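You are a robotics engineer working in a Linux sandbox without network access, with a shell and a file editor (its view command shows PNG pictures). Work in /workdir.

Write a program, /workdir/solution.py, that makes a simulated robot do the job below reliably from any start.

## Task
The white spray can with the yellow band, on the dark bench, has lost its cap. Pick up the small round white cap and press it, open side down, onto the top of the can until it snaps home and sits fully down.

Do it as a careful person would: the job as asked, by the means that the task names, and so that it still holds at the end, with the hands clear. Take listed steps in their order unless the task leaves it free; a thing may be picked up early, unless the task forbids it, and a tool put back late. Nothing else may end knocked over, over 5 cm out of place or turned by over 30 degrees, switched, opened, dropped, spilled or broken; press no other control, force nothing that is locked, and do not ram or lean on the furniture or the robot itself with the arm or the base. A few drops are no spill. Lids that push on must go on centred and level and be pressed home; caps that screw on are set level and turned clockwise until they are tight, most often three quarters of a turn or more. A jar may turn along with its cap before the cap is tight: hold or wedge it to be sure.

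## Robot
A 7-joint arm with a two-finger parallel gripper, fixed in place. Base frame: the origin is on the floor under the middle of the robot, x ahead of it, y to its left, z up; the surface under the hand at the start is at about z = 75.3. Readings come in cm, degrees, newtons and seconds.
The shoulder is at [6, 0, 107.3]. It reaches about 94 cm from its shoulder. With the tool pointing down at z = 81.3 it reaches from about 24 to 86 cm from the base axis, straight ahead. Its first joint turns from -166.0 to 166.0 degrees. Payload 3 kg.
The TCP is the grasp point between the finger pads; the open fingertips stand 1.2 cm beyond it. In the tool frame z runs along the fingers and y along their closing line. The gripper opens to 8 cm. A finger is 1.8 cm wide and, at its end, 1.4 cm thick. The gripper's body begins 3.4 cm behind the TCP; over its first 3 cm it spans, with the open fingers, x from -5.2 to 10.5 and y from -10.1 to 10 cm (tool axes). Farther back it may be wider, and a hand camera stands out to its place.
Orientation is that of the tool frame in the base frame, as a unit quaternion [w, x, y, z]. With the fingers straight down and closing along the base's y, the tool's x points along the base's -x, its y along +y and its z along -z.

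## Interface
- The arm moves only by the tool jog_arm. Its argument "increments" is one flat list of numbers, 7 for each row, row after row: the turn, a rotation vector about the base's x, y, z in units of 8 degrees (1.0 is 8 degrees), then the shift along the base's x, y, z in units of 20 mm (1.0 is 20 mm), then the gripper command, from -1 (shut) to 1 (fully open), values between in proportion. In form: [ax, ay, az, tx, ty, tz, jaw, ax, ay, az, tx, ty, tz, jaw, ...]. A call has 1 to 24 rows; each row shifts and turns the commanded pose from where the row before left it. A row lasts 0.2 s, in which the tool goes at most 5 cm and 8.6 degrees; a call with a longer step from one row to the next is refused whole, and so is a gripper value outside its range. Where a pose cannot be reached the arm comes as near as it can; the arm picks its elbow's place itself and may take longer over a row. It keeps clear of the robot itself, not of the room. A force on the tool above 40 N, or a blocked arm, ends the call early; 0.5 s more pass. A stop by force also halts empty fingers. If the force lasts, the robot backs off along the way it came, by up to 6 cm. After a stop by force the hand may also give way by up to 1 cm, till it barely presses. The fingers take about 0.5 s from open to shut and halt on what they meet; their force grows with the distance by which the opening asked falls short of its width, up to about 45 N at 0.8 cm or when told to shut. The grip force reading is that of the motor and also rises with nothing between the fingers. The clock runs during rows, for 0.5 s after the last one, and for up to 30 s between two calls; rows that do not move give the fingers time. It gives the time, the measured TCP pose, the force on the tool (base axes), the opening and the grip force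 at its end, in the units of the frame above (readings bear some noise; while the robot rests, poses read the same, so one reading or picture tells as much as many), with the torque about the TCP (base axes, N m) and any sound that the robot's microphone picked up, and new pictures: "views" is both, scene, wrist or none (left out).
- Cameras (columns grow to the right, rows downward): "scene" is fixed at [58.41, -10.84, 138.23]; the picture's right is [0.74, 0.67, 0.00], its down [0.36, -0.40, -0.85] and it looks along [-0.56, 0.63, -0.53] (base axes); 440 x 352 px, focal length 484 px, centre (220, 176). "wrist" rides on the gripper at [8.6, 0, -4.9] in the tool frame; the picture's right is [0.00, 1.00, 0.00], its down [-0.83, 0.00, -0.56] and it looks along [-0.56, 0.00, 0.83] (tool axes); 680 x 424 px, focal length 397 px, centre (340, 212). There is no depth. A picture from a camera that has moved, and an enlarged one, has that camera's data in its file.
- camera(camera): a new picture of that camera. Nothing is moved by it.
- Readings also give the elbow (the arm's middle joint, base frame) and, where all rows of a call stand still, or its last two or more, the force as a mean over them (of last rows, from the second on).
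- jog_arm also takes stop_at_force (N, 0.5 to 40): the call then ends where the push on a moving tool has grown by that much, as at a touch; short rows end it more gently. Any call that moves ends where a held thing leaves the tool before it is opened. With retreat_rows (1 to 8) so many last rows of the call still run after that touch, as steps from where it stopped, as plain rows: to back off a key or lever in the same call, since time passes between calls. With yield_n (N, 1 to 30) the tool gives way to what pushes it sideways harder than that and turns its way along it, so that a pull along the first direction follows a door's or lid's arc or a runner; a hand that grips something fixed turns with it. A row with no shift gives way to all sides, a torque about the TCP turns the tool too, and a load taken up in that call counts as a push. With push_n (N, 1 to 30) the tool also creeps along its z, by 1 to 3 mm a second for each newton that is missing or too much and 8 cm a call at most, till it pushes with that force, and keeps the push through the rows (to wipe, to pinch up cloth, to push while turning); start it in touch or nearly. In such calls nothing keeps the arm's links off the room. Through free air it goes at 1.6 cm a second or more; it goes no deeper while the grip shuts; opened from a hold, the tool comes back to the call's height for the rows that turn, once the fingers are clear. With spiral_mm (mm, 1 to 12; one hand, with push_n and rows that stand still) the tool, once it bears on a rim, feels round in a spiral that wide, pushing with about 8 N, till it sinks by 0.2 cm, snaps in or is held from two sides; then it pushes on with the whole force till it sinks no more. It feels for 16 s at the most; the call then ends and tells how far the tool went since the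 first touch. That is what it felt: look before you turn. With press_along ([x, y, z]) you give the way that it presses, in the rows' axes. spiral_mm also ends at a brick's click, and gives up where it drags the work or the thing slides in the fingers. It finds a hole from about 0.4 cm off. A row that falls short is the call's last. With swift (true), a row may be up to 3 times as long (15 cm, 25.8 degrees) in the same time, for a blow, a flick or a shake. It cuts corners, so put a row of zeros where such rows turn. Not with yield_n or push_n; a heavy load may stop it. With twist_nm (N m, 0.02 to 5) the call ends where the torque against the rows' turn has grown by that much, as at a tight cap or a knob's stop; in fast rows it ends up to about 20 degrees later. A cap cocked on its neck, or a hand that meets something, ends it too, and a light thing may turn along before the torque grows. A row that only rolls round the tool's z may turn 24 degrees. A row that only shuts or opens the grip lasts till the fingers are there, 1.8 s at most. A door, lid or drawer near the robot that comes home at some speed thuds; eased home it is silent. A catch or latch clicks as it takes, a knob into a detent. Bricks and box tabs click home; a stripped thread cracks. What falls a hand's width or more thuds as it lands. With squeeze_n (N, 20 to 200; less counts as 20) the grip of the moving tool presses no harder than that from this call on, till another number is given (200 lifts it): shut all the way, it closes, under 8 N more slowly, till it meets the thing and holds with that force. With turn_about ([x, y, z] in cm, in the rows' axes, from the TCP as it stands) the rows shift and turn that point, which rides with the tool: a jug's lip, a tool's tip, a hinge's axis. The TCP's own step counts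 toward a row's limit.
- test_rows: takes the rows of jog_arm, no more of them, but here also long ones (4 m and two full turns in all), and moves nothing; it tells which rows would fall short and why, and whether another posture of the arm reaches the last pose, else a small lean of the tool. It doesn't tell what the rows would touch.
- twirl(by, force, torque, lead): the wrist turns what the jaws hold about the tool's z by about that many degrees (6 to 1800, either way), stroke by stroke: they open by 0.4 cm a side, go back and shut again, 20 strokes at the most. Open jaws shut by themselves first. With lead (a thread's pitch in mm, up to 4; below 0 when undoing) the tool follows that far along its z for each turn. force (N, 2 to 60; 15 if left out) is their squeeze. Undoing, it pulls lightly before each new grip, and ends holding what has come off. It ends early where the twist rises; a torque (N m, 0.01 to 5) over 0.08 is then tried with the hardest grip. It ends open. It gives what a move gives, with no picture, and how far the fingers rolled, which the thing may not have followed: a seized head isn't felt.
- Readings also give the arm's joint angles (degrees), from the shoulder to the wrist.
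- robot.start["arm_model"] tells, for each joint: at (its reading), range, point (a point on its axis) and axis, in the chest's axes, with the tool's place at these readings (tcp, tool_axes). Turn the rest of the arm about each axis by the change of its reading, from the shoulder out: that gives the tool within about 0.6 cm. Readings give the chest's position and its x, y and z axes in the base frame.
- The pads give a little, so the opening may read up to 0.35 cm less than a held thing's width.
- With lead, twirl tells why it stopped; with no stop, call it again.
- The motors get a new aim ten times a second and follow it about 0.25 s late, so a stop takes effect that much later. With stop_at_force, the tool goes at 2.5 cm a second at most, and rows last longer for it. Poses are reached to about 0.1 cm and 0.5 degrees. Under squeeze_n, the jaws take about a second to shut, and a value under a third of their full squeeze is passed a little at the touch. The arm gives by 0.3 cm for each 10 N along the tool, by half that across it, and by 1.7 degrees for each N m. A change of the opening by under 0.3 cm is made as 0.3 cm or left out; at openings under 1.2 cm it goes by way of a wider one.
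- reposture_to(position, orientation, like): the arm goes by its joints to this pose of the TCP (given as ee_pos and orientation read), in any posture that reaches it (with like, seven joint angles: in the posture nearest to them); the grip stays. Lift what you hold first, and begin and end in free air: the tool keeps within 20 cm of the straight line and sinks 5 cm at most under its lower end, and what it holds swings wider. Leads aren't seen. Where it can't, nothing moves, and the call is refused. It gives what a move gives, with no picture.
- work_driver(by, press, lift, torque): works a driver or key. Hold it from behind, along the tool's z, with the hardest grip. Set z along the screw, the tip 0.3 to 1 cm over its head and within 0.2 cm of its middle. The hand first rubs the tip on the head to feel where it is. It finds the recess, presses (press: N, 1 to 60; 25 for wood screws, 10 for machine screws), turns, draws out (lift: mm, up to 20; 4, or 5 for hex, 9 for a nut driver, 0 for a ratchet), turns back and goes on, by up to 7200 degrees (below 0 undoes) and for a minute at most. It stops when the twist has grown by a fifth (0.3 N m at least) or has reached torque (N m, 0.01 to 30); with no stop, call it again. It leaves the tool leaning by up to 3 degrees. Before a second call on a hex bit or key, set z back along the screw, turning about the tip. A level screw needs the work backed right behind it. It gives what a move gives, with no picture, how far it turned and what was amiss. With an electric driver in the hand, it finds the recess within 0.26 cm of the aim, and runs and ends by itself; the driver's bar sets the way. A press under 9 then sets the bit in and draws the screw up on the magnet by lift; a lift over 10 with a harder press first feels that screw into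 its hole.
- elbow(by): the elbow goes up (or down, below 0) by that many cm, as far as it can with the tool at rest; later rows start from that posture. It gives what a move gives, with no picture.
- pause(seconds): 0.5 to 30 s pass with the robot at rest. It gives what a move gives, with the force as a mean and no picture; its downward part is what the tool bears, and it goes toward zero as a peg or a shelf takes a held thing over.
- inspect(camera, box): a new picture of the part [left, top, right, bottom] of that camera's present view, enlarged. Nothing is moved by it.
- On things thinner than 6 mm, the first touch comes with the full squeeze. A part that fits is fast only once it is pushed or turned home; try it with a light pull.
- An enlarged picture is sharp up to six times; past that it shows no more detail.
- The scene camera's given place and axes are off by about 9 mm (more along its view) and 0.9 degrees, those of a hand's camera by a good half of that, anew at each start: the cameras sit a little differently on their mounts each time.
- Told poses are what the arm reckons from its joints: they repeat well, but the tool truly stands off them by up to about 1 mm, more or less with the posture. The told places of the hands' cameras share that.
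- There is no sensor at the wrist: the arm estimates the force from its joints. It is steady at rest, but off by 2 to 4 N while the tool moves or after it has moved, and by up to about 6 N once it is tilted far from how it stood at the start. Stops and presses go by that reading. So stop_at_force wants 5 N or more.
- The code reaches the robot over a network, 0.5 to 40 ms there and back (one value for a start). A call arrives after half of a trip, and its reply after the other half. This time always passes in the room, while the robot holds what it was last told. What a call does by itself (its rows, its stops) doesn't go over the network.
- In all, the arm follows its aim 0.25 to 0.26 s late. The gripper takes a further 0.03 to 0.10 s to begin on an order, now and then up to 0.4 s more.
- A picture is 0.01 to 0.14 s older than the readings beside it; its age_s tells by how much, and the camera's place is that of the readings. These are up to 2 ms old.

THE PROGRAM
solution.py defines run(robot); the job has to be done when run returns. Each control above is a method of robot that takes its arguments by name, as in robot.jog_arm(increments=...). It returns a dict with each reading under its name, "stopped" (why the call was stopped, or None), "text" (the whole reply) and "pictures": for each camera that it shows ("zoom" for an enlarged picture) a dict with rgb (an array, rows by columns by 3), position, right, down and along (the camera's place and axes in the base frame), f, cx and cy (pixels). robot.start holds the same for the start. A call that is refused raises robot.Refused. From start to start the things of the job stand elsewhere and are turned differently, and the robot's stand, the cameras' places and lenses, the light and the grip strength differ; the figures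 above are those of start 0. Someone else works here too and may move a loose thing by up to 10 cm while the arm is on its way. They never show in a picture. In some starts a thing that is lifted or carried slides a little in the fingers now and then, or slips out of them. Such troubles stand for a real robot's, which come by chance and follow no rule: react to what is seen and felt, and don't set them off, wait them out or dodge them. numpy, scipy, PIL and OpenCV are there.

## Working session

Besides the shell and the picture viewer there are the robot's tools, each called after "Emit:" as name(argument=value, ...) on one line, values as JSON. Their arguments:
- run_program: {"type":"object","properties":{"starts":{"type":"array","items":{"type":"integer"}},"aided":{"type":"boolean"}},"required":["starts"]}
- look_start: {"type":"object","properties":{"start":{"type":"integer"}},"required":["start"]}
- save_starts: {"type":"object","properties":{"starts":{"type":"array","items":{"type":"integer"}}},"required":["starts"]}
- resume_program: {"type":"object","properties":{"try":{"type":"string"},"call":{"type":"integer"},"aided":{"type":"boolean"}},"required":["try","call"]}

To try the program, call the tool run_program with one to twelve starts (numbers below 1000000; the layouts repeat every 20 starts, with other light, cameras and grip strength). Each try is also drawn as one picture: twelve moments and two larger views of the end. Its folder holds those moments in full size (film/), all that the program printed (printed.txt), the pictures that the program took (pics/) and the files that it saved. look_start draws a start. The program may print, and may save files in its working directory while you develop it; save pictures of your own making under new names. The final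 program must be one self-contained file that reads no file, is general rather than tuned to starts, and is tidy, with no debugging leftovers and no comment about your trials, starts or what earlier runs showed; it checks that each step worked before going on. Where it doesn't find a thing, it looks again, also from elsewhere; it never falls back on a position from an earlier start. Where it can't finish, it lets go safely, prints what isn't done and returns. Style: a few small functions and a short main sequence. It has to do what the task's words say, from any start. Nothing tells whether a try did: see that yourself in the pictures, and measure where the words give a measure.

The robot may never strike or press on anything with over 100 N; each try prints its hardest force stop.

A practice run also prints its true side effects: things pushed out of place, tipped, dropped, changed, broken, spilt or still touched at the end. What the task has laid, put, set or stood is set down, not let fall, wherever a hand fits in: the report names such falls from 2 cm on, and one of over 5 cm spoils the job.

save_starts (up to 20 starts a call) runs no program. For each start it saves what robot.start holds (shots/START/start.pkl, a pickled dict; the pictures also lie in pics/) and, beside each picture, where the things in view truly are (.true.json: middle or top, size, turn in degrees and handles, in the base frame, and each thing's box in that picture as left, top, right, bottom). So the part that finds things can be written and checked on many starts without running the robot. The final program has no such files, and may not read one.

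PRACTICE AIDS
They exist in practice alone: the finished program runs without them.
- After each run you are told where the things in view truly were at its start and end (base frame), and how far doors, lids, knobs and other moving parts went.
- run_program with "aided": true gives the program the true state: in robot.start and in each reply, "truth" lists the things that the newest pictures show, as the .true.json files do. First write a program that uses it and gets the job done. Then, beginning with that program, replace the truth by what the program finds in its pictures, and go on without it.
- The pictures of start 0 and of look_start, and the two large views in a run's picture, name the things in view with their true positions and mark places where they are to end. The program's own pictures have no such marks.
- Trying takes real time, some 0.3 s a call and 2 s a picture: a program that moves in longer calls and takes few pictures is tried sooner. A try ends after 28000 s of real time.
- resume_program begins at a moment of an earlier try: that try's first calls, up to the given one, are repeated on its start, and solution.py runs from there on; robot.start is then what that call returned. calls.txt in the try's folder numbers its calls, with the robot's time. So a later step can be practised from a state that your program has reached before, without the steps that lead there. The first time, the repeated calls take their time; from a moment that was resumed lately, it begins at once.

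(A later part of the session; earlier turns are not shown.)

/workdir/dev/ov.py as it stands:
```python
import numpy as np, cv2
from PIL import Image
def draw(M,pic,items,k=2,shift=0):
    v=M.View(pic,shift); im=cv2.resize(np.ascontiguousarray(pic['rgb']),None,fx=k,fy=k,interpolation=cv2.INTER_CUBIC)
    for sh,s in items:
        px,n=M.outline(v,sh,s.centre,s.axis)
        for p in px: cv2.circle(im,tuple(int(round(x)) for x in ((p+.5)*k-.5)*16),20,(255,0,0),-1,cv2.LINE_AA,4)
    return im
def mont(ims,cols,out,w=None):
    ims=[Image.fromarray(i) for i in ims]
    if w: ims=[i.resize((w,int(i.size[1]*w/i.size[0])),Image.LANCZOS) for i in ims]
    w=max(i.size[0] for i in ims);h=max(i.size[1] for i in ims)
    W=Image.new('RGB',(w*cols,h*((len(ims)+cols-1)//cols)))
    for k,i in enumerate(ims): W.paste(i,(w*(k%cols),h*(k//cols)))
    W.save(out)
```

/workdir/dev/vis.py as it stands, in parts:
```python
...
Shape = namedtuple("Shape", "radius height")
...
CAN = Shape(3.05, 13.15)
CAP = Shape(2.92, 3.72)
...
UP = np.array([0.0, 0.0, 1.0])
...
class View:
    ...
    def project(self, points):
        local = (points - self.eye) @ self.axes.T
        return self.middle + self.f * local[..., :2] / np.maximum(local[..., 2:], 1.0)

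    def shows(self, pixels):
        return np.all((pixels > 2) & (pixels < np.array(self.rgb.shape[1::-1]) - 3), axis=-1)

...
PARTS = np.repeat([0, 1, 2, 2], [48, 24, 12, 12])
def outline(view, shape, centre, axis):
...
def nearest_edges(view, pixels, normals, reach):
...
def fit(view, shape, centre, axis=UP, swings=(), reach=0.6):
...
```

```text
#25 cam [wrist] t=None p=None F=None w=None {taken: } [(can, 25.1, 44.0, 83.4, 0), (cap, 25.0, 43.8, 94.3, 0), (ray, 30.0, 69.4, 77.5, 0)]
held [ 0.02 -0.01  0.74] [0.49 0.09] 0.94
can Sighting(centre=array([25.06, 44.  , 83.  ]), axis=array([0., 0., 1.]), support=0.8333333333333334)
#26 jog [] t=26.2 p=[25.09, 44.04, 93.28] F=[-0.7, -0.1, 1.0] w=5.77  
#27 jog [6] t=28.3 p=[25.09, 44.13, 92.34] F=[-0.8, 0.5, 0.6] w=5.77 {stopped: "stopped in row 8: the force on the tool changed by as much as was asked; the commanded pose now lies on the rows line, as far along as the tool got", stopped in row 8: "the force on the tool changed by as much as was asked; the commanded pose now lies on the rows line, as far along as the tool got"} 
#28 jog [] t=29.0 p=[25.1, 44.15, 92.33] F=[-1.1, -0.3, 4.6] w=5.77  
#29 jog [] t=29.7 p=[25.1, 44.13, 92.32] F=[-0.9, 0.9, 8.6] w=5.77  
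#30 jog [] t=30.5 p=[25.11, 44.17, 92.3] F=[-1.0, -2.0, 13.4] w=5.77  
#31 jog [] t=31.2 p=[25.11, 44.12, 91.92] F=[-1.5, 0.8, 9.3] w=5.77 {heard: snap} 
#32 cam [wrist] t=None p=None F=None w=None {taken: } [(can, 25.0, 44.0, 83.5, 0), (cap, 25.1, 44.0, 90.9, 0), (ray, 30.0, 69.4, 77.5, 0)]
held [0.03 0.01 0.44] [ 0.41 -0.7 ] 0.85
#33 jog [20] t=32.6 p=[25.08, 44.13, 91.91] F=[-0.8, 0.4, 0.5] w=8.0  
#34 jog [] t=33.7 p=[25.06, 44.07, 99.6] F=[0.0, -0.6, 0.2] w=8.0  
#35 cam [wrist] t=None p=None F=None w=None {taken: } [(can, 25.0, 44.0, 83.4, 0), (cap, 25.0, 44.0, 90.9, 0), (ray, 30.0, 69.4, 77.5, 0)]
end Sighting(centre=array([24.95, 43.84, 91.69]), axis=array([0.02, 0.06, 1.  ]), support=0.6597222222222222)
#36 cam [scene] t=None p=None F=None w=None {taken: } [(can, 25.0, 44.0, 83.4, 0), (cap, 25.0, 44.0, 90.9, 0), (ray, 30.0, 69.4, 77.5, 0)]

start 5: the program ran to its end; ended at 24 s after 22 calls; force stops 0; side effects: none; picture: runs/004_start5/film.png
truly, at the start (base frame, cm): spray can middle [41.7, -5.8, 82.2], turned -75.0 degrees
truly, at the end (base frame, cm): spray can middle [41.7, -5.8, 82.2], turned -75.0 degrees; cotton rag middle [62.9, 6.0, 74.6], its own corners [[55.7, -4.3, 74.6], [73.2, -1.1, 74.6], [69.8, 16.3, 74.6], [52.7, 13.1, 74.6]], 100% lying open; spray can cap middle [63.6, 24.9, 76.8], turned 10.0 degrees; counting tray middle [62.8, 24.1, 76.2], turned 0.0 degrees
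2.2, 0), (cap, 62.8, 24.1, 76.8, 0), (ray, 62.8, 24.1, 76.2, 0)]
can Sighting(centre=array([42.31, -5.5 , 80.29]), axis=array([0., 0., 1.]), support=0.7222222222222223)
cal [41.82 -5.8  81.36  0.55  0.17] [6.87]
#7 jog [] t=11.8 p=[63.35, 25.0, 97.64] F=[1.2, -0.9, -0.8] w=8.0  
#8 cam [wrist] t=None p=None F=None w=None {taken: } [(can, 41.7, -5.8, 82.2, 0), (cap, 62.8, 24.1, 76.8, 0), (ray, 62.8, 24.1, 76.2, 0)]
cap Sighting(centre=array([63.58, 24.25, 75.6 ]), axis=array([0., 0., 1.]), support=1.0)
#9 jog [] t=13.5 p=[63.6, 24.19, 82.63] F=[2.0, 0.6, -1.6] w=8.0  
#10 cam [wrist] t=None p=None F=None w=None {taken: } [(can, 41.7, -5.8, 82.2, 0), (cap, 62.8, 24.1, 76.8, 0), (ray, 62.8, 24.1, 76.2, 0)]
cap Sighting(centre=array([63.5 , 24.26, 75.79]), axis=array([0., 0., 1.]), support=0.9930555555555555)
#11 cam [scene] t=None p=None F=None w=None {taken: } [(can, 41.7, -5.8, 82.2, 0), (cap, 62.8, 24.1, 76.8, 0), (ray, 62.8, 24.1, 76.2, 0)]
#12 jog [] t=14.5 p=[63.48, 24.2, 80.83] F=[1.3, 0.4, -1.2] w=8.0  
#13 jog [20] t=15.2 p=[63.47, 24.21, 80.82] F=[1.2, 0.1, -1.5] w=7.39  
#14 cam [wrist] t=None p=None F=None w=None {taken: } [(can, 41.7, -5.8, 82.2, 0), (cap, 62.8, 24.1, 76.8, 0), (ray, 62.8, 24.1, 76.2, 0)]
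cap Sighting(centre=array([63.52, 24.25, 75.8 ]), axis=array([0., 0., 1.]), support=0.9930555555555555)
#15 jog [8] t=17.6 p=[63.54, 24.25, 76.6] F=[-0.6, 1.5, -2.4] w=7.1  
#16 jog [20] t=18.7 p=[63.5, 24.24, 76.58] F=[-0.1, 0.4, -0.6] w=5.8  
#17 cam [wrist] t=None p=None F=None w=None {taken: } [(can, 41.7, -5.8, 82.2, 0), (cap, 62.9, 23.9, 76.8, 0), (ray, 62.8, 24.1, 76.2, 0)]
held [ 0.04 -0.18  0.66] [1.65 0.43] 0.98
#18 jog [] t=20.4 p=[63.54, 24.25, 86.48] F=[0.6, -1.1, -2.0] w=2.99 {stopped: stopped in row 4: the held thing left the tool; the commanded pose is now the measured one, stopped in row 4: the held thing left the tool; the commanded pose is now the measured one} 
#19 cam [wrist] t=None p=None F=None w=None {taken: } [(can, 41.7, -5.8, 82.2, 0), (cap, 63.6, 24.9, 76.8, 0), (ray, 62.8, 24.1, 76.2, 0)]
held [ 0.07 -0.1  -0.31] [14.73  1.13] 0.34
#20 jog [] t=23.6 p=[42.28, -5.57, 99.27] F=[0.8, -0.9, -1.5] w=0.0  
#21 cam [wrist] t=None p=None F=None w=None {taken: } [(can, 41.7, -5.8, 82.2, 0), (cap, 63.6, 24.9, 76.8, 0), (ray, 62.8, 24.1, 76.2, 0)]
held [-0.13  0.55  0.36] [ 4.33 -2.15] 0.26
#22 cam [scene] t=None p=None F=None w=None {taken: } [(can, 41.7, -5.8, 82.2, 0), (cap, 63.6, 24.9, 76.8, 0), (ray, 62.8, 24.1, 76.2, 0)]

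start 6: the program ran to its end; ended at 34 s after 35 calls; force stops 0; side effects: none; picture: runs/004_start6/film.png
truly, at the start (base frame, cm): spray can middle [38.7, 25.7, 83.3], turned 152.0 degrees; piercing punch middle [26.8, 61.4, 87.5], turned -5.0 degrees; piercing punch middle [35.5, 62.1, 87.5], turned 156.0 degrees
truly, at the end (base frame, cm): spray can middle [38.6, 25.8, 83.3], turned 152.0 degrees; spray can cap middle [38.6, 25.8, 90.7], turned 8.0 degrees; counting tray middle [62.7, 32.8, 77.3], turned 0.0 degrees; cotton rag middle [62.7, 14.8, 75.7], its own corners [[55.5, 4.4, 75.7], [73.0, 7.6, 75.7], [69.7, 25.0, 75.7], [52.5, 21.9, 75.7]], 100% lying open

held [ 0.13 -0.04  0.72] [ 0.97 -0.34] 0.93
#20 jog [] t=23.6 p=[38.23, 25.35, 101.01] F=[1.2, -0.4, 0.5] w=5.85  
#21 cam [wrist] t=None p=None F=None w=None {taken: } [(can, 38.7, 25.7, 83.3, 0), (cap, 38.0, 25.2, 100.6, 0), (ray, 62.7, 32.8, 77.3, 0)]
held [ 0.11 -0.03  0.69] [ 1.01 -0.37] 0.91
can Sighting(centre=array([38.71, 25.76, 82.06]), axis=array([0., 0., 1.]), support=0.7291666666666666)
#22 jog [] t=24.6 p=[38.78, 25.83, 101.04] F=[-2.0, -1.1, 1.1] w=5.85  
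#23 cam [wrist] t=None p=None F=None w=None {taken: } [(can, 38.7, 25.7, 83.3, 0), (cap, 38.6, 25.7, 100.6, 0), (ray, 62.7, 32.8, 77.3, 0)]
held [ 0.09 -0.02  0.73] [ 0.88 -0.35] 0.93
can Sighting(centre=array([38.73, 25.79, 82.03]), axis=array([0., 0., 1.]), support=0.8055555555555557)
#24 jog [] t=26.1 p=[38.74, 25.82, 94.63] F=[0.5, -0.1, 1.1] w=5.85  
#25 cam [wrist] t=None p=None F=None w=None {taken: } [(can, 38.7, 25.7, 83.3, 0), (cap, 38.5, 25.7, 94.2, 0), (ray, 62.7, 32.8, 77.3, 0)]
held [ 0.12 -0.03  0.67] [ 0.97 -0.38] 0.93
can Sighting(centre=array([38.72, 25.74, 82.01]), axis=array([0., 0., 1.]), support=0.6180555555555555)
#26 jog [] t=26.9 p=[38.88, 25.92, 92.18] F=[-2.1, -0.2, 0.2] w=5.85  
#27 jog [6] t=28.9 p=[38.89, 25.91, 91.33] F=[-0.9, -1.3, 1.8] w=5.85 {stopped: "stopped in row 7: the force on the tool changed by as much as was asked; the commanded pose now lies on the rows line, as far along as the tool got", stopped in row 7: "the force on the tool changed by as much as was asked; the commanded pose now lies on the rows line, as far along as the tool got"} 
#28 jog [] t=29.6 p=[38.88, 25.94, 91.32] F=[-1.0, -2.0, 5.5] w=5.85  
#29 jog [] t=30.4 p=[38.9, 25.95, 91.31] F=[0.1, -3.2, 10.1] w=5.85  
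#30 jog [] t=31.1 p=[38.88, 25.96, 91.24] F=[-1.2, -2.2, 12.7] w=5.85 {heard: snap} 
#31 cam [wrist] t=None p=None F=None w=None {taken: } [(can, 38.7, 25.8, 83.3, 0), (cap, 38.7, 25.8, 90.8, 0), (ray, 62.7, 32.8, 77.3, 0)]
held [ 0.21 -0.04  1.14] [-5.87  0.55] 0.84
#32 jog [20] t=33.0 p=[38.87, 25.95, 91.24] F=[0.9, 1.8, -1.5] w=7.95  
#33 jog [] t=34.1 p=[38.82, 25.84, 98.8] F=[0.0, 0.3, -1.1] w=7.95  
#34 cam [wrist] t=None p=None F=None w=None {taken: } [(can, 38.6, 25.8, 83.3, 0), (cap, 38.6, 25.8, 90.7, 0), (ray, 62.7, 32.8, 77.3, 0)]
end Sighting(centre=array([38.57, 25.69, 90.59]), axis=array([0.06, 0.03, 1.  ]), support=0.625)
#35 cam [scene] t=None p=None F=None w=None {taken: } [(can, 38.6, 25.8, 83.3, 0), (cap, 38.6, 25.8, 90.7, 0), (ray, 62.7, 32.8, 77.3, 0)]

start 7: the program crashed; ended at 25 s after 23 calls; force stops 0; side effects: spray can/cap is still touched; picture: runs/004_start7/film.png
truly, at the start (base frame, cm): spray can middle [3.1, 41.5, 82.4], turned 43.0 degrees
truly, at the end (base frame, cm): spray can middle [3.1, 41.5, 82.4], turned 43.0 degrees; spray can cap middle [3.0, 41.5, 99.6], turned 64.0 degrees; piercing punch middle [-21.1, 63.6, 86.6], turned 40.0 degrees; counting tray middle [24.5, 68.7, 76.4], turned 45.0 degrees
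=None p=None F=None w=None {taken: } [(can, 3.1, 41.5, 82.4, 0), (cap, 24.5, 68.7, 77.0, 0), (ray, 24.5, 68.7, 76.4, 0)]
cap Sighting(centre=array([24.58, 68.77, 77.86]), axis=array([0., 0., 1.]), support=0.9930555555555555)
#11 cam [scene] t=None p=None F=None w=None {taken: } [(can, 3.1, 41.5, 82.4, 0), (cap, 24.5, 68.7, 77.0, 0), (ray, 24.5, 68.7, 76.4, 0)]
#12 jog [] t=13.9 p=[24.62, 68.73, 82.92] F=[2.1, 0.5, 1.4] w=8.01  
#13 jog [20] t=14.8 p=[24.53, 68.71, 82.84] F=[1.2, 0.9, 1.3] w=7.2  
#14 cam [wrist] t=None p=None F=None w=None {taken: } [(can, 3.1, 41.5, 82.4, 0), (cap, 24.5, 68.7, 77.0, 0), (ray, 24.5, 68.7, 76.4, 0)]
cap Sighting(centre=array([24.55, 68.77, 77.93]), axis=array([0., 0., 1.]), support=0.9930555555555555)
#15 jog [8] t=17.2 p=[24.54, 68.79, 78.66] F=[0.2, -0.7, 1.1] w=7.2  
#16 jog [20] t=18.8 p=[24.59, 68.73, 78.74] F=[0.5, -0.5, 2.5] w=5.82  
#17 cam [wrist] t=None p=None F=None w=None {taken: } [(can, 3.1, 41.5, 82.4, 0), (cap, 24.6, 68.7, 77.0, 0), (ray, 24.5, 68.7, 76.4, 0)]
held [-0.02 -0.08  0.75] [ 0.69 -0.35] 0.94
#18 jog [] t=21.0 p=[24.61, 68.76, 100.81] F=[0.9, -1.4, -0.1] w=5.82  
#19 cam [wrist] t=None p=None F=None w=None {taken: } [(can, 3.1, 41.5, 82.4, 0), (cap, 24.6, 68.7, 99.0, 0), (ray, 24.5, 68.7, 76.4, 0)]
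held [-0.05 -0.07  0.79] [ 0.81 -0.55] 0.96
#20 jog [] t=24.0 p=[3.22, 40.99, 101.18] F=[0.3, 0.5, 2.4] w=5.82  
#21 cam [wrist] t=None p=None F=None w=None {taken: } [(can, 3.1, 41.5, 82.4, 0), (cap, 3.3, 41.0, 99.4, 0), (ray, 24.5, 68.7, 76.4, 0)]
held [-0.02 -0.11  0.72] [ 0.81 -0.6 ] 0.91
can Sighting(centre=array([ 2.99, 41.44, 82.4 ]), axis=array([0., 0., 1.]), support=0.576388888888889)
#22 jog [] t=25.0 p=[2.96, 41.52, 101.37] F=[0.0, -0.9, 1.6] w=5.82  
#23 cam [wrist] t=None p=None F=None w=None {taken: } [(can, 3.1, 41.5, 82.4, 0), (cap, 3.0, 41.5, 99.6, 0), (ray, 24.5, 68.7, 76.4, 0)]
held [-0.   -0.11  0.77] [ 0.69 -0.63] 0.94
can None
Traceback (most recent call last):
  File "solution.py", line 238, in run
    try: _run(L)
         ~~~~^^^
  File "solution.py", line 206, in run
    hand.move(hand.position + can.centre + (CAN.height / 2 + 3.5 + CAP.height / 2) * UP - s.centre)
                              ^^^^^^^^^^
AttributeError: 'NoneType' object has no attribute 'centre'

start 8: the program ran to its end; ended at 21 s after 22 calls; force stops 0; side effects: spray can/cap tipped; picture: runs/004_start8/film.png
truly, at the start (base frame, cm): spray can middle [50.9, 27.8, 82.3], turned -141.0 degrees; piercing punch middle [40.2, 55.2, 86.5], turned 151.0 degrees; piercing punch middle [48.9, 54.2, 86.5], turned -5.0 degrees; piercing punch middle [31.4, 55.2, 86.5], turned -10.0 degrees; piercing punch middle [58.1, 53.6, 86.5], turned -46.0 degrees; spray can cap middle [64.7, 23.6, 76.9], turned -5.0 degrees; counting tray middle [64.7, 23.6, 76.3], turned -5.0 degrees; piercing punch middle [66.8, 52.1, 86.5], turned -45.0 degrees
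truly, at the end (base frame, cm): spray can middle [50.9, 27.8, 82.3], turned -141.0 degrees; counting tray middle [64.7, 23.6, 76.3], turned -5.0 degrees; spray can cap middle [69.4, 25.5, 76.9], turned -101.0 degrees; piercing punch middle [48.9, 54.2, 86.5], turned -5.0 degrees; piercing punch middle [58.1, 53.6, 86.5], turned -46.0 degrees; piercing punch middle [66.8, 52.1, 86.5], turned -45.0 degrees; cotton rag middle [63.2, 5.6, 74.7], its own corners [[55.2, -4.1, 74.7], [72.9, -2.4, 74.7], [71.1, 15.3, 74.7], [53.7, 13.6, 74.7]], 100% lying open; mug middle [83.6, 8.9, 79.3], turned -5.0 degrees
4.7, 23.6, 76.9, 0), (ray, 64.7, 23.6, 76.3, 0)]
can Sighting(centre=array([50.99, 27.45, 80.91]), axis=array([0., 0., 1.]), support=0.826388888888889)
cal [50.95 27.6  80.87 -0.16  0.03] [0.01]
#7 jog [] t=9.8 p=[65.02, 23.38, 98.37] F=[-1.0, -0.4, 0.4] w=8.01  
#8 cam [wrist] t=None p=None F=None w=None {taken: } [(can, 50.9, 27.8, 82.3, 0), (cap, 64.7, 23.6, 76.9, 0), (ray, 64.7, 23.6, 76.3, 0)]
cap Sighting(centre=array([64.87, 23.43, 76.14]), axis=array([0., 0., 1.]), support=0.9722222222222222)
#9 jog [] t=11.9 p=[64.83, 23.4, 83.25] F=[-0.3, 0.1, 1.0] w=8.01  
#10 cam [wrist] t=None p=None F=None w=None {taken: } [(can, 50.9, 27.8, 82.3, 0), (cap, 64.7, 23.6, 76.9, 0), (ray, 64.7, 23.6, 76.3, 0)]
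cap Sighting(centre=array([64.99, 23.54, 76.25]), axis=array([0., 0., 1.]), support=1.0)
#11 cam [scene] t=None p=None F=None w=None {taken: } [(can, 50.9, 27.8, 82.3, 0), (cap, 64.7, 23.6, 76.9, 0), (ray, 64.7, 23.6, 76.3, 0)]
#12 jog [] t=12.8 p=[64.97, 23.55, 81.37] F=[-0.6, 0.5, 0.7] w=8.01  
#13 jog [20] t=13.8 p=[64.96, 23.55, 81.36] F=[-1.2, 1.1, 0.5] w=7.19  
#14 cam [wrist] t=None p=None F=None w=None {taken: } [(can, 50.9, 27.8, 82.3, 0), (cap, 64.7, 23.6, 76.9, 0), (ray, 64.7, 23.6, 76.3, 0)]
cap Sighting(centre=array([65.02, 23.54, 76.29]), axis=array([0., 0., 1.]), support=0.9930555555555555)
#15 jog [8] t=16.2 p=[65.06, 23.56, 77.18] F=[0.6, 0.8, 0.7] w=7.19  
#16 jog [20] t=17.3 p=[65.05, 23.56, 77.17] F=[1.2, 0.8, 0.9] w=5.79  
#17 cam [wrist] t=None p=None F=None w=None {taken: } [(can, 50.9, 27.8, 82.3, 0), (cap, 64.8, 23.5, 76.9, 0), (ray, 64.7, 23.6, 76.3, 0)]
held [ 0.03 -0.02  0.81] [0.17 0.16] 0.98
#18 jog [] t=19.7 p=[65.03, 23.57, 99.3] F=[-1.1, 0.1, -0.2] w=4.18 {stopped: stopped in row 8: the held thing left the tool; the commanded pose is now the measured one, heard: thud, stopped in row 8: the held thing left the tool; the commanded pose is now the measured one} 
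#19 cam [wrist] t=None p=None F=None w=None {taken: } [(can, 50.9, 27.8, 82.3, 0), (cap, 69.1, 24.9, 78.5, 138), (ray, 64.7, 23.6, 76.3, 0)]
held [ 0.37 -0.    0.02] [7.63 0.56] 0.33
#20 jog [] t=21.3 p=[50.96, 27.48, 99.81] F=[-0.6, -0.4, 0.2] w=0.0  
#21 cam [wrist] t=None p=None F=None w=None {taken: } [(can, 50.9, 27.8, 82.3, 0), (ray, 64.7, 23.6, 76.3, 0), (cap, 69.4, 25.5, 76.9, 180)]
held [0.01 0.11 1.2 ] [-7.88 -3.6 ] 0.36
#22 cam [scene] t=None p=None F=None w=None {taken: } [(can, 50.9, 27.8, 82.3, 0), (ray, 64.7, 23.6, 76.3, 0), (cap, 69.4, 25.5, 76.9, 180)]

start 9: the program ran to its end; ended at 31 s after 35 calls; force stops 0; side effects: none; picture: runs/004_start9/film.png
truly, at the start (base frame, cm): spray can middle [14.3, 46.8, 83.2], turned -80.0 degrees; piercing punch middle [-16.7, 60.3, 87.4], turned 42.0 degrees; piercing punch middle [-11.3, 67.2, 87.4], turned -156.0 degrees
truly, at the end (base frame, cm): spray can middle [14.2, 46.7, 83.2], turned -80.0 degrees; spray can cap middle [14.2, 46.7, 90.7], turned 56.0 degrees; piercing punch middle [-11.3, 67.2, 87.4], turned -156.0 degrees; counting tray middle [28.7, 67.3, 77.3], turned 47.0 degrees; piercing punch middle [-5.2, 73.6, 87.4], turned 47.0 degrees; piercing punch middle [-16.7, 60.3, 87.4], turned 42.0 degrees; cotton rag middle [41.9, 55.1, 75.6], its own corners [[44.7, 42.8, 75.6], [54.2, 57.9, 75.6], [39.1, 67.2, 75.6], [29.8, 52.5, 75.6]], 100% lying open; piercing punch middle [0.9, 80.4, 87.4], turned 7.0 degrees; piercing punch middle [7.3, 86.4, 87.4], turned 7.0 degrees
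, 0)]
held [ 0.08 -0.06  0.73] [-0.98 -0.44] 0.96
#20 jog [] t=21.1 p=[14.07, 46.56, 101.64] F=[-0.1, -0.6, -0.3] w=5.78  
#21 cam [wrist] t=None p=None F=None w=None {taken: } [(can, 14.3, 46.8, 83.2, 0), (cap, 14.0, 46.4, 100.5, 0), (ray, 28.7, 67.3, 77.3, 0)]
held [ 0.1  -0.09  0.71] [-0.88 -0.64] 0.9
can Sighting(centre=array([14.27, 46.76, 82.64]), axis=array([0., 0., 1.]), support=0.798611111111111)
#22 jog [] t=22.1 p=[14.4, 46.78, 101.53] F=[-0.7, -0.7, 0.9] w=5.78  
#23 cam [wrist] t=None p=None F=None w=None {taken: } [(can, 14.3, 46.8, 83.2, 0), (cap, 14.3, 46.6, 100.4, 0), (ray, 28.7, 67.3, 77.3, 0)]
held [ 0.11 -0.07  0.74] [-0.88 -0.74] 0.92
can Sighting(centre=array([14.28, 46.75, 82.6 ]), axis=array([0., 0., 1.]), support=0.875)
#24 jog [] t=23.4 p=[14.16, 46.87, 95.32] F=[-0.8, -0.8, 0.0] w=5.78  
#25 cam [wrist] t=None p=None F=None w=None {taken: } [(can, 14.3, 46.8, 83.2, 0), (cap, 14.1, 46.7, 94.2, 0), (ray, 28.7, 67.3, 77.3, 0)]
held [ 0.09 -0.08  0.74] [-0.73 -0.51] 0.9
can Sighting(centre=array([14.3 , 46.76, 82.51]), axis=array([0., 0., 1.]), support=0.7013888888888888)
#26 jog [] t=24.2 p=[14.18, 46.88, 92.85] F=[0.1, -0.9, 1.1] w=5.78  
#27 jog [6] t=26.2 p=[14.23, 46.9, 91.95] F=[0.4, -0.5, 1.8] w=5.78 {stopped: "stopped in row 7: the force on the tool changed by as much as was asked; the commanded pose now lies on the rows line, as far along as the tool got", stopped in row 7: "the force on the tool changed by as much as was asked; the commanded pose now lies on the rows line, as far along as the tool got"} 
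#28 jog [] t=26.9 p=[14.24, 46.86, 91.94] F=[0.6, 0.3, 5.1] w=5.78  
#29 jog [] t=27.6 p=[14.25, 46.92, 91.93] F=[0.3, -2.1, 9.7] w=5.78  
#30 jog [] t=28.3 p=[14.28, 46.91, 91.84] F=[0.8, -3.2, 12.6] w=5.78 {heard: snap} 
#31 cam [wrist] t=None p=None F=None w=None {taken: } [(can, 14.2, 46.7, 83.2, 0), (cap, 14.2, 46.7, 90.7, 0), (ray, 28.7, 67.3, 77.3, 0)]
held [ 0.17 -0.04  1.2 ] [-8.09 -2.33] 0.71
#32 jog [20] t=29.7 p=[14.28, 46.89, 91.84] F=[0.5, -1.0, 0.4] w=7.97  
#33 jog [] t=30.9 p=[14.24, 46.83, 99.37] F=[-0.6, 0.6, -0.2] w=7.97  
#34 cam [wrist] t=None p=None F=None w=None {taken: } [(can, 14.2, 46.7, 83.2, 0), (cap, 14.2, 46.7, 90.7, 0), (ray, 28.7, 67.3, 77.3, 0)]
end Sighting(centre=array([14.2 , 46.46, 91.35]), axis=array([0.  , 0.06, 1.  ]), support=0.7013888888888888)
#35 cam [scene] t=None p=None F=None w=None {taken: } [(can, 14.2, 46.7, 83.2, 0), (cap, 14.2, 46.7, 90.7, 0), (ray, 28.7, 67.3, 77.3, 0)]

start 10: the program ran to its end; ended at 39 s after 42 calls; force stops 0; side effects: none; picture: runs/004_start10/film.png
truly, at the start (base frame, cm): spray can middle [16.6, 38.0, 83.3], turned 93.0 degrees; cotton rag middle [37.3, 53.4, 75.7], its own corners [[39.8, 41.0, 75.7], [49.7, 55.8, 75.7], [34.8, 65.6, 75.7], [25.1, 51.0, 75.7]], 100% lying open; spray can cap middle [24.3, 65.9, 77.9], turned 46.0 degrees; counting tray middle [24.3, 65.9, 77.4], turned 46.0 degrees; mug middle [47.6, 71.3, 80.4], turned 46.0 degrees
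truly, at the end (base frame, cm): spray can middle [16.6, 38.1, 83.3], turned 95.0 degrees; spray can cap middle [16.6, 37.7, 90.7], turned 50.0 degrees; cotton rag middle [37.3, 53.4, 75.7], its own corners [[39.8, 41.0, 75.7], [49.7, 55.8, 75.7], [34.8, 65.6, 75.7], [25.1, 51.0, 75.7]], 100% lying open; counting tray middle [24.3, 65.9, 77.4], turned 46.0 degrees
#23 cam [wrist] t=None p=None F=None w=None {taken: } [(can, 16.6, 38.0, 83.3, 0), (cap, 16.4, 37.8, 100.7, 0), (ray, 24.3, 65.9, 77.4, 0)]
held [0.03 0.09 0.67] [0.26 0.11] 1.0
can Sighting(centre=array([16.53, 38.  , 82.05]), axis=array([0., 0., 1.]), support=0.8263888888888888)
#24 jog [] t=24.9 p=[16.59, 38.0, 94.63] F=[0.2, -0.2, 1.4] w=5.85  
#25 cam [wrist] t=None p=None F=None w=None {taken: } [(can, 16.6, 38.0, 83.3, 0), (cap, 16.5, 37.7, 94.2, 0), (ray, 24.3, 65.9, 77.4, 0)]
held [0.02 0.08 0.68] [0.25 0.08] 0.97
can Sighting(centre=array([16.53, 38.1 , 82.02]), axis=array([0., 0., 1.]), support=0.7569444444444445)
#26 jog [] t=25.7 p=[16.64, 37.96, 92.23] F=[-0.4, 1.0, 2.1] w=5.85  
#27 jog [6] t=27.7 p=[16.6, 38.03, 91.11] F=[0.6, 0.4, 1.9] w=5.85 {stopped: "stopped in row 8: the force on the tool changed by as much as was asked; the commanded pose now lies on the rows line, as far along as the tool got", stopped in row 8: "the force on the tool changed by as much as was asked; the commanded pose now lies on the rows line, as far along as the tool got"} 
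#28 jog [] t=28.4 p=[16.58, 38.03, 91.11] F=[2.2, 0.8, 6.6] w=5.85  
#29 jog [] t=29.2 p=[16.6, 38.05, 91.11] F=[-3.0, -1.2, 12.4] w=5.85  
#30 jog [] t=29.9 p=[16.59, 38.05, 91.1] F=[0.1, -3.0, 17.3] w=5.85  
#31 jog [] t=30.6 p=[16.62, 38.05, 90.96] F=[-1.3, -1.1, 18.9] w=5.85  
#32 jog [] t=31.8 p=[16.59, 38.04, 90.52] F=[1.1, 1.8, 11.2] w=5.81  
#33 jog [] t=32.6 p=[16.59, 38.05, 90.52] F=[-0.5, -1.2, 17.9] w=5.81  
#34 jog [] t=33.4 p=[16.6, 38.06, 90.52] F=[-0.5, -1.9, 22.5] w=5.81  
#35 jog [] t=34.1 p=[16.61, 38.06, 90.51] F=[-1.6, -3.8, 27.5] w=5.81  
#36 jog [] t=34.8 p=[16.67, 38.14, 90.08] F=[0.8, 1.2, 19.9] w=5.77  
#37 jog [] t=35.5 p=[16.67, 38.14, 90.08] F=[1.0, -0.1, 25.8] w=5.77  
#38 cam [wrist] t=None p=None F=None w=None {taken: } [(can, 16.6, 38.1, 83.3, 0), (cap, 16.6, 37.7, 90.7, 0), (ray, 24.3, 65.9, 77.4, 0)]
held [0.25 0.13 2.34] [-4.06 -0.5 ] 0.45
#39 jog [20] t=37.6 p=[16.68, 38.13, 90.09] F=[-0.7, -0.2, 1.3] w=7.99  
#40 jog [] t=38.7 p=[16.6, 37.91, 97.11] F=[1.4, 0.8, 1.6] w=7.99  
#41 cam [wrist] t=None p=None F=None w=None {taken: } [(can, 16.6, 38.1, 83.3, 0), (cap, 16.6, 37.7, 90.7, 0), (ray, 24.3, 65.9, 77.4, 0)]
end Sighting(centre=array([16.56, 37.99, 90.38]), axis=array([0.  , 0.02, 1.  ]), support=0.6944444444444445)
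#42 cam [scene] t=None p=None F=None w=None {taken: } [(can, 16.6, 38.1, 83.3, 0), (cap, 16.6, 37.7, 90.7, 0), (ray, 24.3, 65.9, 77.4, 0)]

start 11: the program ran to its end; ended at 36 s after 37 calls; force stops 0; side effects: none; picture: runs/004_start11/film.png
truly, at the start (base frame, cm): spray can middle [29.9, 27.6, 81.7], turned -18.0 degrees
truly, at the end (base frame, cm): spray can middle [30.0, 27.7, 81.7], turned -18.0 degrees; spray can cap middle [30.0, 27.7, 89.2], turned 25.0 degrees; cotton rag middle [40.4, 53.1, 74.1], its own corners [[43.4, 40.9, 74.1], [52.7, 56.0, 74.1], [37.5, 65.2, 74.1], [28.4, 50.3, 74.1]], 100% lying open; counting tray middle [27.0, 65.2, 75.8], turned 48.0 degrees
 cam [wrist] t=None p=None F=None w=None {taken: } [(can, 29.9, 27.6, 81.7, 0), (cap, 29.5, 28.1, 99.1, 1), (ray, 27.0, 65.2, 75.8, 0)]
held [-0.03  0.18  0.61] [-0.9  1.1] 0.87
can Sighting(centre=array([29.91, 27.62, 81.04]), axis=array([0., 0., 1.]), support=0.5833333333333333)
#22 jog [] t=25.6 p=[29.95, 27.62, 99.96] F=[-0.3, 1.0, -1.7] w=5.82  
#23 cam [wrist] t=None p=None F=None w=None {taken: } [(can, 29.9, 27.6, 81.7, 0), (cap, 29.9, 27.5, 99.0, 0)]
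held [-0.01  0.16  0.62] [-1.06  1.23] 0.87
can Sighting(centre=array([29.93, 27.61, 80.99]), axis=array([0., 0., 1.]), support=0.5694444444444444)
#24 jog [] t=27.0 p=[30.07, 27.38, 93.47] F=[-0.7, 1.3, 0.1] w=5.82  
#25 cam [wrist] t=None p=None F=None w=None {taken: } [(can, 29.9, 27.6, 81.7, 0), (cap, 30.0, 27.3, 92.5, 0), (ray, 27.0, 65.2, 75.8, 0)]
held [-0.    0.21  0.61] [-1.11  1.18] 0.89
can Sighting(centre=array([29.84, 27.69, 80.93]), axis=array([0., 0., 1.]), support=0.45138888888888884)
#26 jog [] t=27.8 p=[30.05, 27.59, 91.1] F=[-0.3, 0.7, -1.3] w=5.82  
#27 jog [6] t=29.7 p=[30.11, 27.61, 90.37] F=[0.1, 2.1, -0.7] w=5.76 {stopped: "stopped in row 7: the force on the tool changed by as much as was asked; the commanded pose now lies on the rows line, as far along as the tool got", stopped in row 7: "the force on the tool changed by as much as was asked; the commanded pose now lies on the rows line, as far along as the tool got"} 
#28 jog [] t=30.4 p=[30.09, 27.59, 90.34] F=[0.4, 3.4, 3.4] w=5.76  
#29 jog [] t=31.2 p=[30.14, 27.64, 90.29] F=[-0.4, 0.5, 8.2] w=5.76  
#30 jog [] t=31.9 p=[30.15, 27.65, 90.28] F=[-1.0, 1.1, 12.2] w=5.76  
#31 jog [] t=32.6 p=[30.16, 27.66, 90.24] F=[-1.7, -0.3, 16.3] w=5.76  
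#32 jog [] t=33.3 p=[30.16, 27.66, 90.19] F=[-3.1, -1.4, 20.5] w=5.76 {heard: snap} 
#33 cam [wrist] t=None p=None F=None w=None {taken: } [(can, 30.0, 27.6, 81.8, 0), (cap, 30.1, 27.6, 89.2, 1), (ray, 27.0, 65.2, 75.8, 0)]
held [-0.    0.21  0.69] [-1.56 -0.04] 0.85
#34 jog [20] t=34.7 p=[30.15, 27.67, 90.2] F=[1.1, 0.6, -0.8] w=7.97  
#35 jog [] t=36.0 p=[30.07, 27.57, 97.4] F=[0.5, 1.7, -2.0] w=7.97  
#36 cam [wrist] t=None p=None F=None w=None {taken: } [(can, 30.0, 27.7, 81.7, 0), (cap, 30.0, 27.7, 89.2, 0), (ray, 27.0, 65.2, 75.8, 0)]
end Sighting(centre=array([29.81, 27.58, 89.62]), axis=array([0.01, 0.07, 1.  ]), support=0.6319444444444445)
#37 cam [scene] t=None p=None F=None w=None {taken: } [(can, 30.0, 27.7, 81.7, 0), (cap, 30.0, 27.7, 89.2, 0), (ray, 27.0, 65.2, 75.8, 0)]

start 12: the program ran to its end; ended at 35 s after 37 calls; force stops 0; side effects: none; picture: runs/004_start12/film.png
truly, at the start (base frame, cm): spray can middle [13.3, 40.1, 83.2], turned 111.0 degrees; piercing punch middle [-16.0, 62.5, 87.4], turned 42.0 degrees; piercing punch middle [-10.5, 69.3, 87.4], turned -157.0 degrees; piercing punch middle [-4.3, 75.6, 87.4], turned 46.0 degrees; piercing punch middle [1.8, 82.4, 87.4], turned 6.0 degrees
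truly, at the end (base frame, cm): spray can middle [13.8, 40.1, 83.2], turned 110.0 degrees; spray can cap middle [13.8, 40.1, 90.6], turned 54.0 degrees; piercing punch middle [-10.5, 69.3, 87.4], turned -157.0 degrees; piercing punch middle [-16.0, 62.5, 87.4], turned 42.0 degrees; counting tray middle [29.5, 69.1, 77.2], turned 47.0 degrees; cotton rag middle [42.6, 56.7, 75.5], its own corners [[45.3, 44.4, 75.5], [55.0, 59.3, 75.5], [39.9, 68.9, 75.5], [30.5, 54.2, 75.5]], 100% lying open; piercing punch middle [-4.3, 75.6, 87.4], turned 46.0 degrees
e F=None w=None {taken: } [(can, 13.3, 40.1, 83.2, 0), (cap, 13.3, 39.2, 100.4, 0), (ray, 29.5, 69.1, 77.2, 0)]
held [-0.03  0.04  0.67] [0.83 0.16] 0.89
can Sighting(centre=array([13.24, 40.12, 82.4 ]), axis=array([0., 0., 1.]), support=0.8333333333333334)
#22 jog [] t=24.5 p=[13.26, 40.2, 101.35] F=[-0.1, -0.7, 1.1] w=5.81  
#23 cam [wrist] t=None p=None F=None w=None {taken: } [(can, 13.3, 40.1, 83.2, 0), (cap, 13.3, 40.1, 100.4, 0), (ray, 29.5, 69.1, 77.2, 0)]
held [-0.01  0.05  0.7 ] [0.85 0.26] 0.91
can Sighting(centre=array([13.25, 40.12, 82.38]), axis=array([0., 0., 1.]), support=0.8055555555555555)
#24 jog [] t=25.9 p=[13.21, 40.14, 94.96] F=[0.6, 1.2, 0.5] w=5.81  
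#25 cam [wrist] t=None p=None F=None w=None {taken: } [(can, 13.3, 40.1, 83.2, 0), (cap, 13.2, 40.0, 94.0, 0), (ray, 29.5, 69.1, 77.2, 0)]
held [0.03 0.05 0.67] [0.88 0.2 ] 0.91
can Sighting(centre=array([13.22, 40.07, 82.35]), axis=array([0., 0., 1.]), support=0.7361111111111112)
#26 jog [] t=26.7 p=[13.34, 40.05, 92.54] F=[-1.3, -0.2, 1.7] w=5.81  
#27 jog [6] t=28.7 p=[13.32, 40.07, 91.75] F=[-3.4, 0.9, 1.4] w=5.77 {stopped: "stopped in row 7: the force on the tool changed by as much as was asked; the commanded pose now lies on the rows line, as far along as the tool got", stopped in row 7: "the force on the tool changed by as much as was asked; the commanded pose now lies on the rows line, as far along as the tool got"} 
#28 jog [] t=29.4 p=[13.3, 40.1, 91.72] F=[-3.4, 0.2, 5.3] w=5.77  
#29 jog [] t=30.1 p=[13.28, 40.14, 91.67] F=[-4.0, -0.4, 9.1] w=5.77  
#30 jog [] t=30.9 p=[13.27, 40.15, 91.66] F=[-4.5, -1.0, 13.6] w=5.77  
#31 jog [] t=31.6 p=[13.27, 40.15, 91.62] F=[-4.8, -1.7, 17.5] w=5.77  
#32 jog [] t=32.4 p=[13.31, 40.18, 91.55] F=[-5.3, -2.7, 19.9] w=5.77 {heard: snap} 
#33 cam [wrist] t=None p=None F=None w=None {taken: } [(can, 13.3, 40.2, 83.2, 0), (cap, 13.3, 40.2, 90.6, 1), (ray, 29.5, 69.1, 77.2, 0)]
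held [-0.02  0.07  1.06] [-5.07 -0.07] 0.77
#34 jog [20] t=33.8 p=[13.31, 40.17, 91.57] F=[-2.8, 0.6, 0.3] w=8.0  
#35 jog [] t=34.9 p=[13.37, 40.07, 98.84] F=[0.1, 0.4, 1.8] w=8.0  
#36 cam [wrist] t=None p=None F=None w=None {taken: } [(can, 13.8, 40.1, 83.2, 0), (cap, 13.8, 40.1, 90.6, 0), (ray, 29.5, 69.1, 77.2, 0)]
end Sighting(centre=array([13.68, 39.91, 91.12]), axis=array([-0.01,  0.06,  1.  ]), support=0.7361111111111112)
#37 cam [scene] t=None p=None F=None w=None {taken: } [(can, 13.8, 40.1, 83.2, 0), (cap, 13.8, 40.1, 90.6, 0), (ray, 29.5, 69.1, 77.2, 0)]
```

```bash
cd /workdir; cat > dev/bundle.py <<'E'
import sys,pickle,glob; sys.path.insert(0,'dev')
import vis; from vis import *
np.set_printoptions(precision=3,suppress=True,linewidth=170)
for s in [1,2,3,4,6,7,9,10,11,12]:
    L=pickle.load(open(f'runs/004_start{s}/log.pkl','rb'))
    obs=[]
    for i,(n,kw,r) in enumerate(L[:24]):
        if n!='camera' or kw['camera']!='wrist': continue
        T={t['name']:t for t in r['truth']}; v=View(r['pictures']['wrist'])
        for nm,sh in(('spray can',CAN),('spray can cap',CAP)):
            if nm not in T: continue
            c=np.array(T[nm]['centre'],float)
            if sh is CAN: c[2]+=-7.72+CAN.height/2
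            if not v.shows(v.project(c)): continue
            if sh is CAP and i>15: continue
            if sh is CAN and 7<i<20: continue
            f=fit(v,sh,c,reach=1.0); f=fit(v,sh,f.centre,reach=.4)
            if f.support<(0.55 if sh is CAN else .9): continue
            px,nr=outline(v,sh,f.centre,UP); o,cl=nearest_edges(v,px,nr,3)
            obs.append((v,sh,c,px+o[:,None]*nr,nr,cl,v.eye.copy(),v.axes.copy()))
    def res(x,split=False):
        out=[]
        for v,sh,c,e,nr,cl,eye,ax in obs:
            v.eye=eye+x[:3]@ax; v.axes=Rotation.from_rotvec(x[3:6],degrees=True).as_matrix()@ax; v.f=397*(1+x[6]/100)
            S=Shape(*x[8:10]) if sh is CAN else Shape(*x[10:12])
            cc=c+(x[12:15] if sh is CAN else x[15:18])
            p=outline(v,S,cc,UP)[0]
            if sh is CAN: p[PARTS==1]=outline(v,Shape(x[18],x[9]),cc,UP)[0][PARTS==1]
            d=(p-v.middle)/397; p=v.middle+397*d*(1+x[7]/100*(d**2).sum(1,keepdims=True))
            out.append(((p-e)*nr).sum(1)[cl])
        return np.concatenate(out+[x[12:18]/0.02,[(x[9]-13.1)/.02]])
    for free in (0,1):
        x0=np.r_[np.zeros(8),CAN,CAP,np.zeros(6),3.05]
        q=least_squares(lambda x:np.r_[res(x),x[6:8]*(0.01 if free else 1000)],x0,loss='soft_l1',f_scale=.5)
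        x=q.x; print(s,len(obs),'t',x[:3],'r',x[3:6],'f,k',x[6:8],'can',x[[8,9,18]],'cap',x[10:12],'med',round(np.median(abs(q.fun)),2),round(q.cost))
E
python3 dev/bundle.py
```

```text
1 11 t [-0.302 -0.178 -0.852] r [ 0.477  0.39  -0.501] f,k [ 0. -0.] can [ 3.093 13.065  3.073] cap [2.896 3.682] med 0.29 80
1 11 t [-0.302 -0.179 -0.902] r [ 0.487  0.384 -0.5  ] f,k [ 0.373 -0.513] can [ 3.089 13.078  3.058] cap [2.897 3.685] med 0.28 77
2 11 t [-0.885  0.348 -0.47 ] r [ 0.331 -0.017  0.011] f,k [0. 0.] can [ 3.08  13.1    3.057] cap [2.922 3.696] med 0.46 209
2 11 t [-0.893  0.346 -0.533] r [ 0.343 -0.028  0.004] f,k [-0.146  0.742] can [ 3.094 13.097  3.073] cap [2.92  3.691] med 0.43 205
3 11 t [-0.358  0.405  0.46 ] r [ 0.775 -0.215 -0.189] f,k [0. 0.] can [ 3.084 13.087  3.054] cap [2.895 3.674] med 0.33 119
3 11 t [-0.349  0.42   0.297] r [ 0.775 -0.185 -0.208] f,k [0.282 0.61 ] can [ 3.101 13.086  3.061] cap [2.897 3.68 ] med 0.3 114
4 10 t [-0.178  0.117  0.836] r [ 0.143  0.249 -0.29 ] f,k [0. 0.] can [ 3.088 13.079  3.073] cap [2.901 3.678] med 0.29 71
4 10 t [-0.18   0.114  0.766] r [ 0.153  0.246 -0.295] f,k [ 0.338 -0.429] can [ 3.092 13.07   3.072] cap [2.906 3.685] med 0.28 70
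6 11 t [-0.326  0.291 -0.124] r [-0.034  0.265 -0.021] f,k [0. 0.] can [ 3.092 13.093  3.076] cap [2.895 3.68 ] med 0.29 78
6 11 t [-0.329  0.279 -0.258] r [-0.015  0.261 -0.032] f,k [0.469 0.058] can [ 3.1   13.071  3.074] cap [2.905 3.692] med 0.27 72
7 9 t [-0.124 -0.253  1.06 ] r [0.086 0.474 0.257] f,k [0. 0.] can [ 3.085 13.097  3.056] cap [2.896 3.68 ] med 0.32 91
7 9 t [-0.116 -0.258  1.111] r [0.093 0.5   0.258] f,k [-0.396  0.931] can [ 3.087 13.094  3.06 ] cap [2.892 3.671] med 0.31 90
9 10 t [-0.093 -0.276  0.282] r [-0.009  0.344  0.102] f,k [0. 0.] can [ 3.092 13.096  3.089] cap [2.907 3.695] med 0.28 78
9 10 t [-0.091 -0.286  0.149] r [0.015 0.352 0.102] f,k [ 0.666 -1.302] can [ 3.096 13.094  3.087] cap [2.916 3.709] med 0.28 74
10 11 t [-0.289 -0.48  -0.561] r [ 0.52   0.082 -0.394] f,k [0. 0.] can [ 3.081 13.097  3.069] cap [2.89  3.672] med 0.28 79
10 11 t [-0.293 -0.507 -0.685] r [ 0.556  0.079 -0.402] f,k [0.272 0.371] can [ 3.096 13.064  3.079] cap [2.897 3.682] med 0.26 73
11 8 t [-0.36  -0.78  -0.145] r [ 0.21  -0.562 -0.525] f,k [-0.  0.] can [ 3.103 13.096  3.078] cap [2.911 3.695] med 0.3 79
11 8 t [-0.36  -0.779 -0.095] r [ 0.209 -0.564 -0.521] f,k [-0.402  1.292] can [ 3.105 13.096  3.078] cap [2.909 3.69 ] med 0.29 78
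12 9 t [-0.691  0.275  0.535] r [-0.086 -0.    -0.223] f,k [-0. -0.] can [ 3.069 13.088  3.04 ] cap [2.893 3.676] med 0.29 64
12 9 t [-0.691  0.275  0.547] r [-0.087 -0.    -0.222] f,k [-0.089  0.254] can [ 3.069 13.087  3.041] cap [2.892 3.675] med 0.29 64
```

```bash
cd /workdir; cat > dev/show.py <<'E'
import sys,pickle; sys.path.insert(0,'/workdir/dev')
from ov import *
# usage: show.py cols width run:call[:cam] ...
ims=[]
for a in sys.argv[3:]:
    r,c,*cam=a.split(':'); L=pickle.load(open(f'/workdir/runs/{r}/log.pkl','rb'))
    p=L[int(c)][2]['pictures']; ims.append((p[cam[0]] if cam else list(p.values())[0])['rgb'])
mont(ims,int(sys.argv[1]),'/workdir/pics/a.png',int(sys.argv[2]))
E
python3 dev/show.py 3 500 004_start8:22 004_start8:21 004_start11:23 004_start7:23 004_start1:36 004_start5:2
```

```text
(no output)
```

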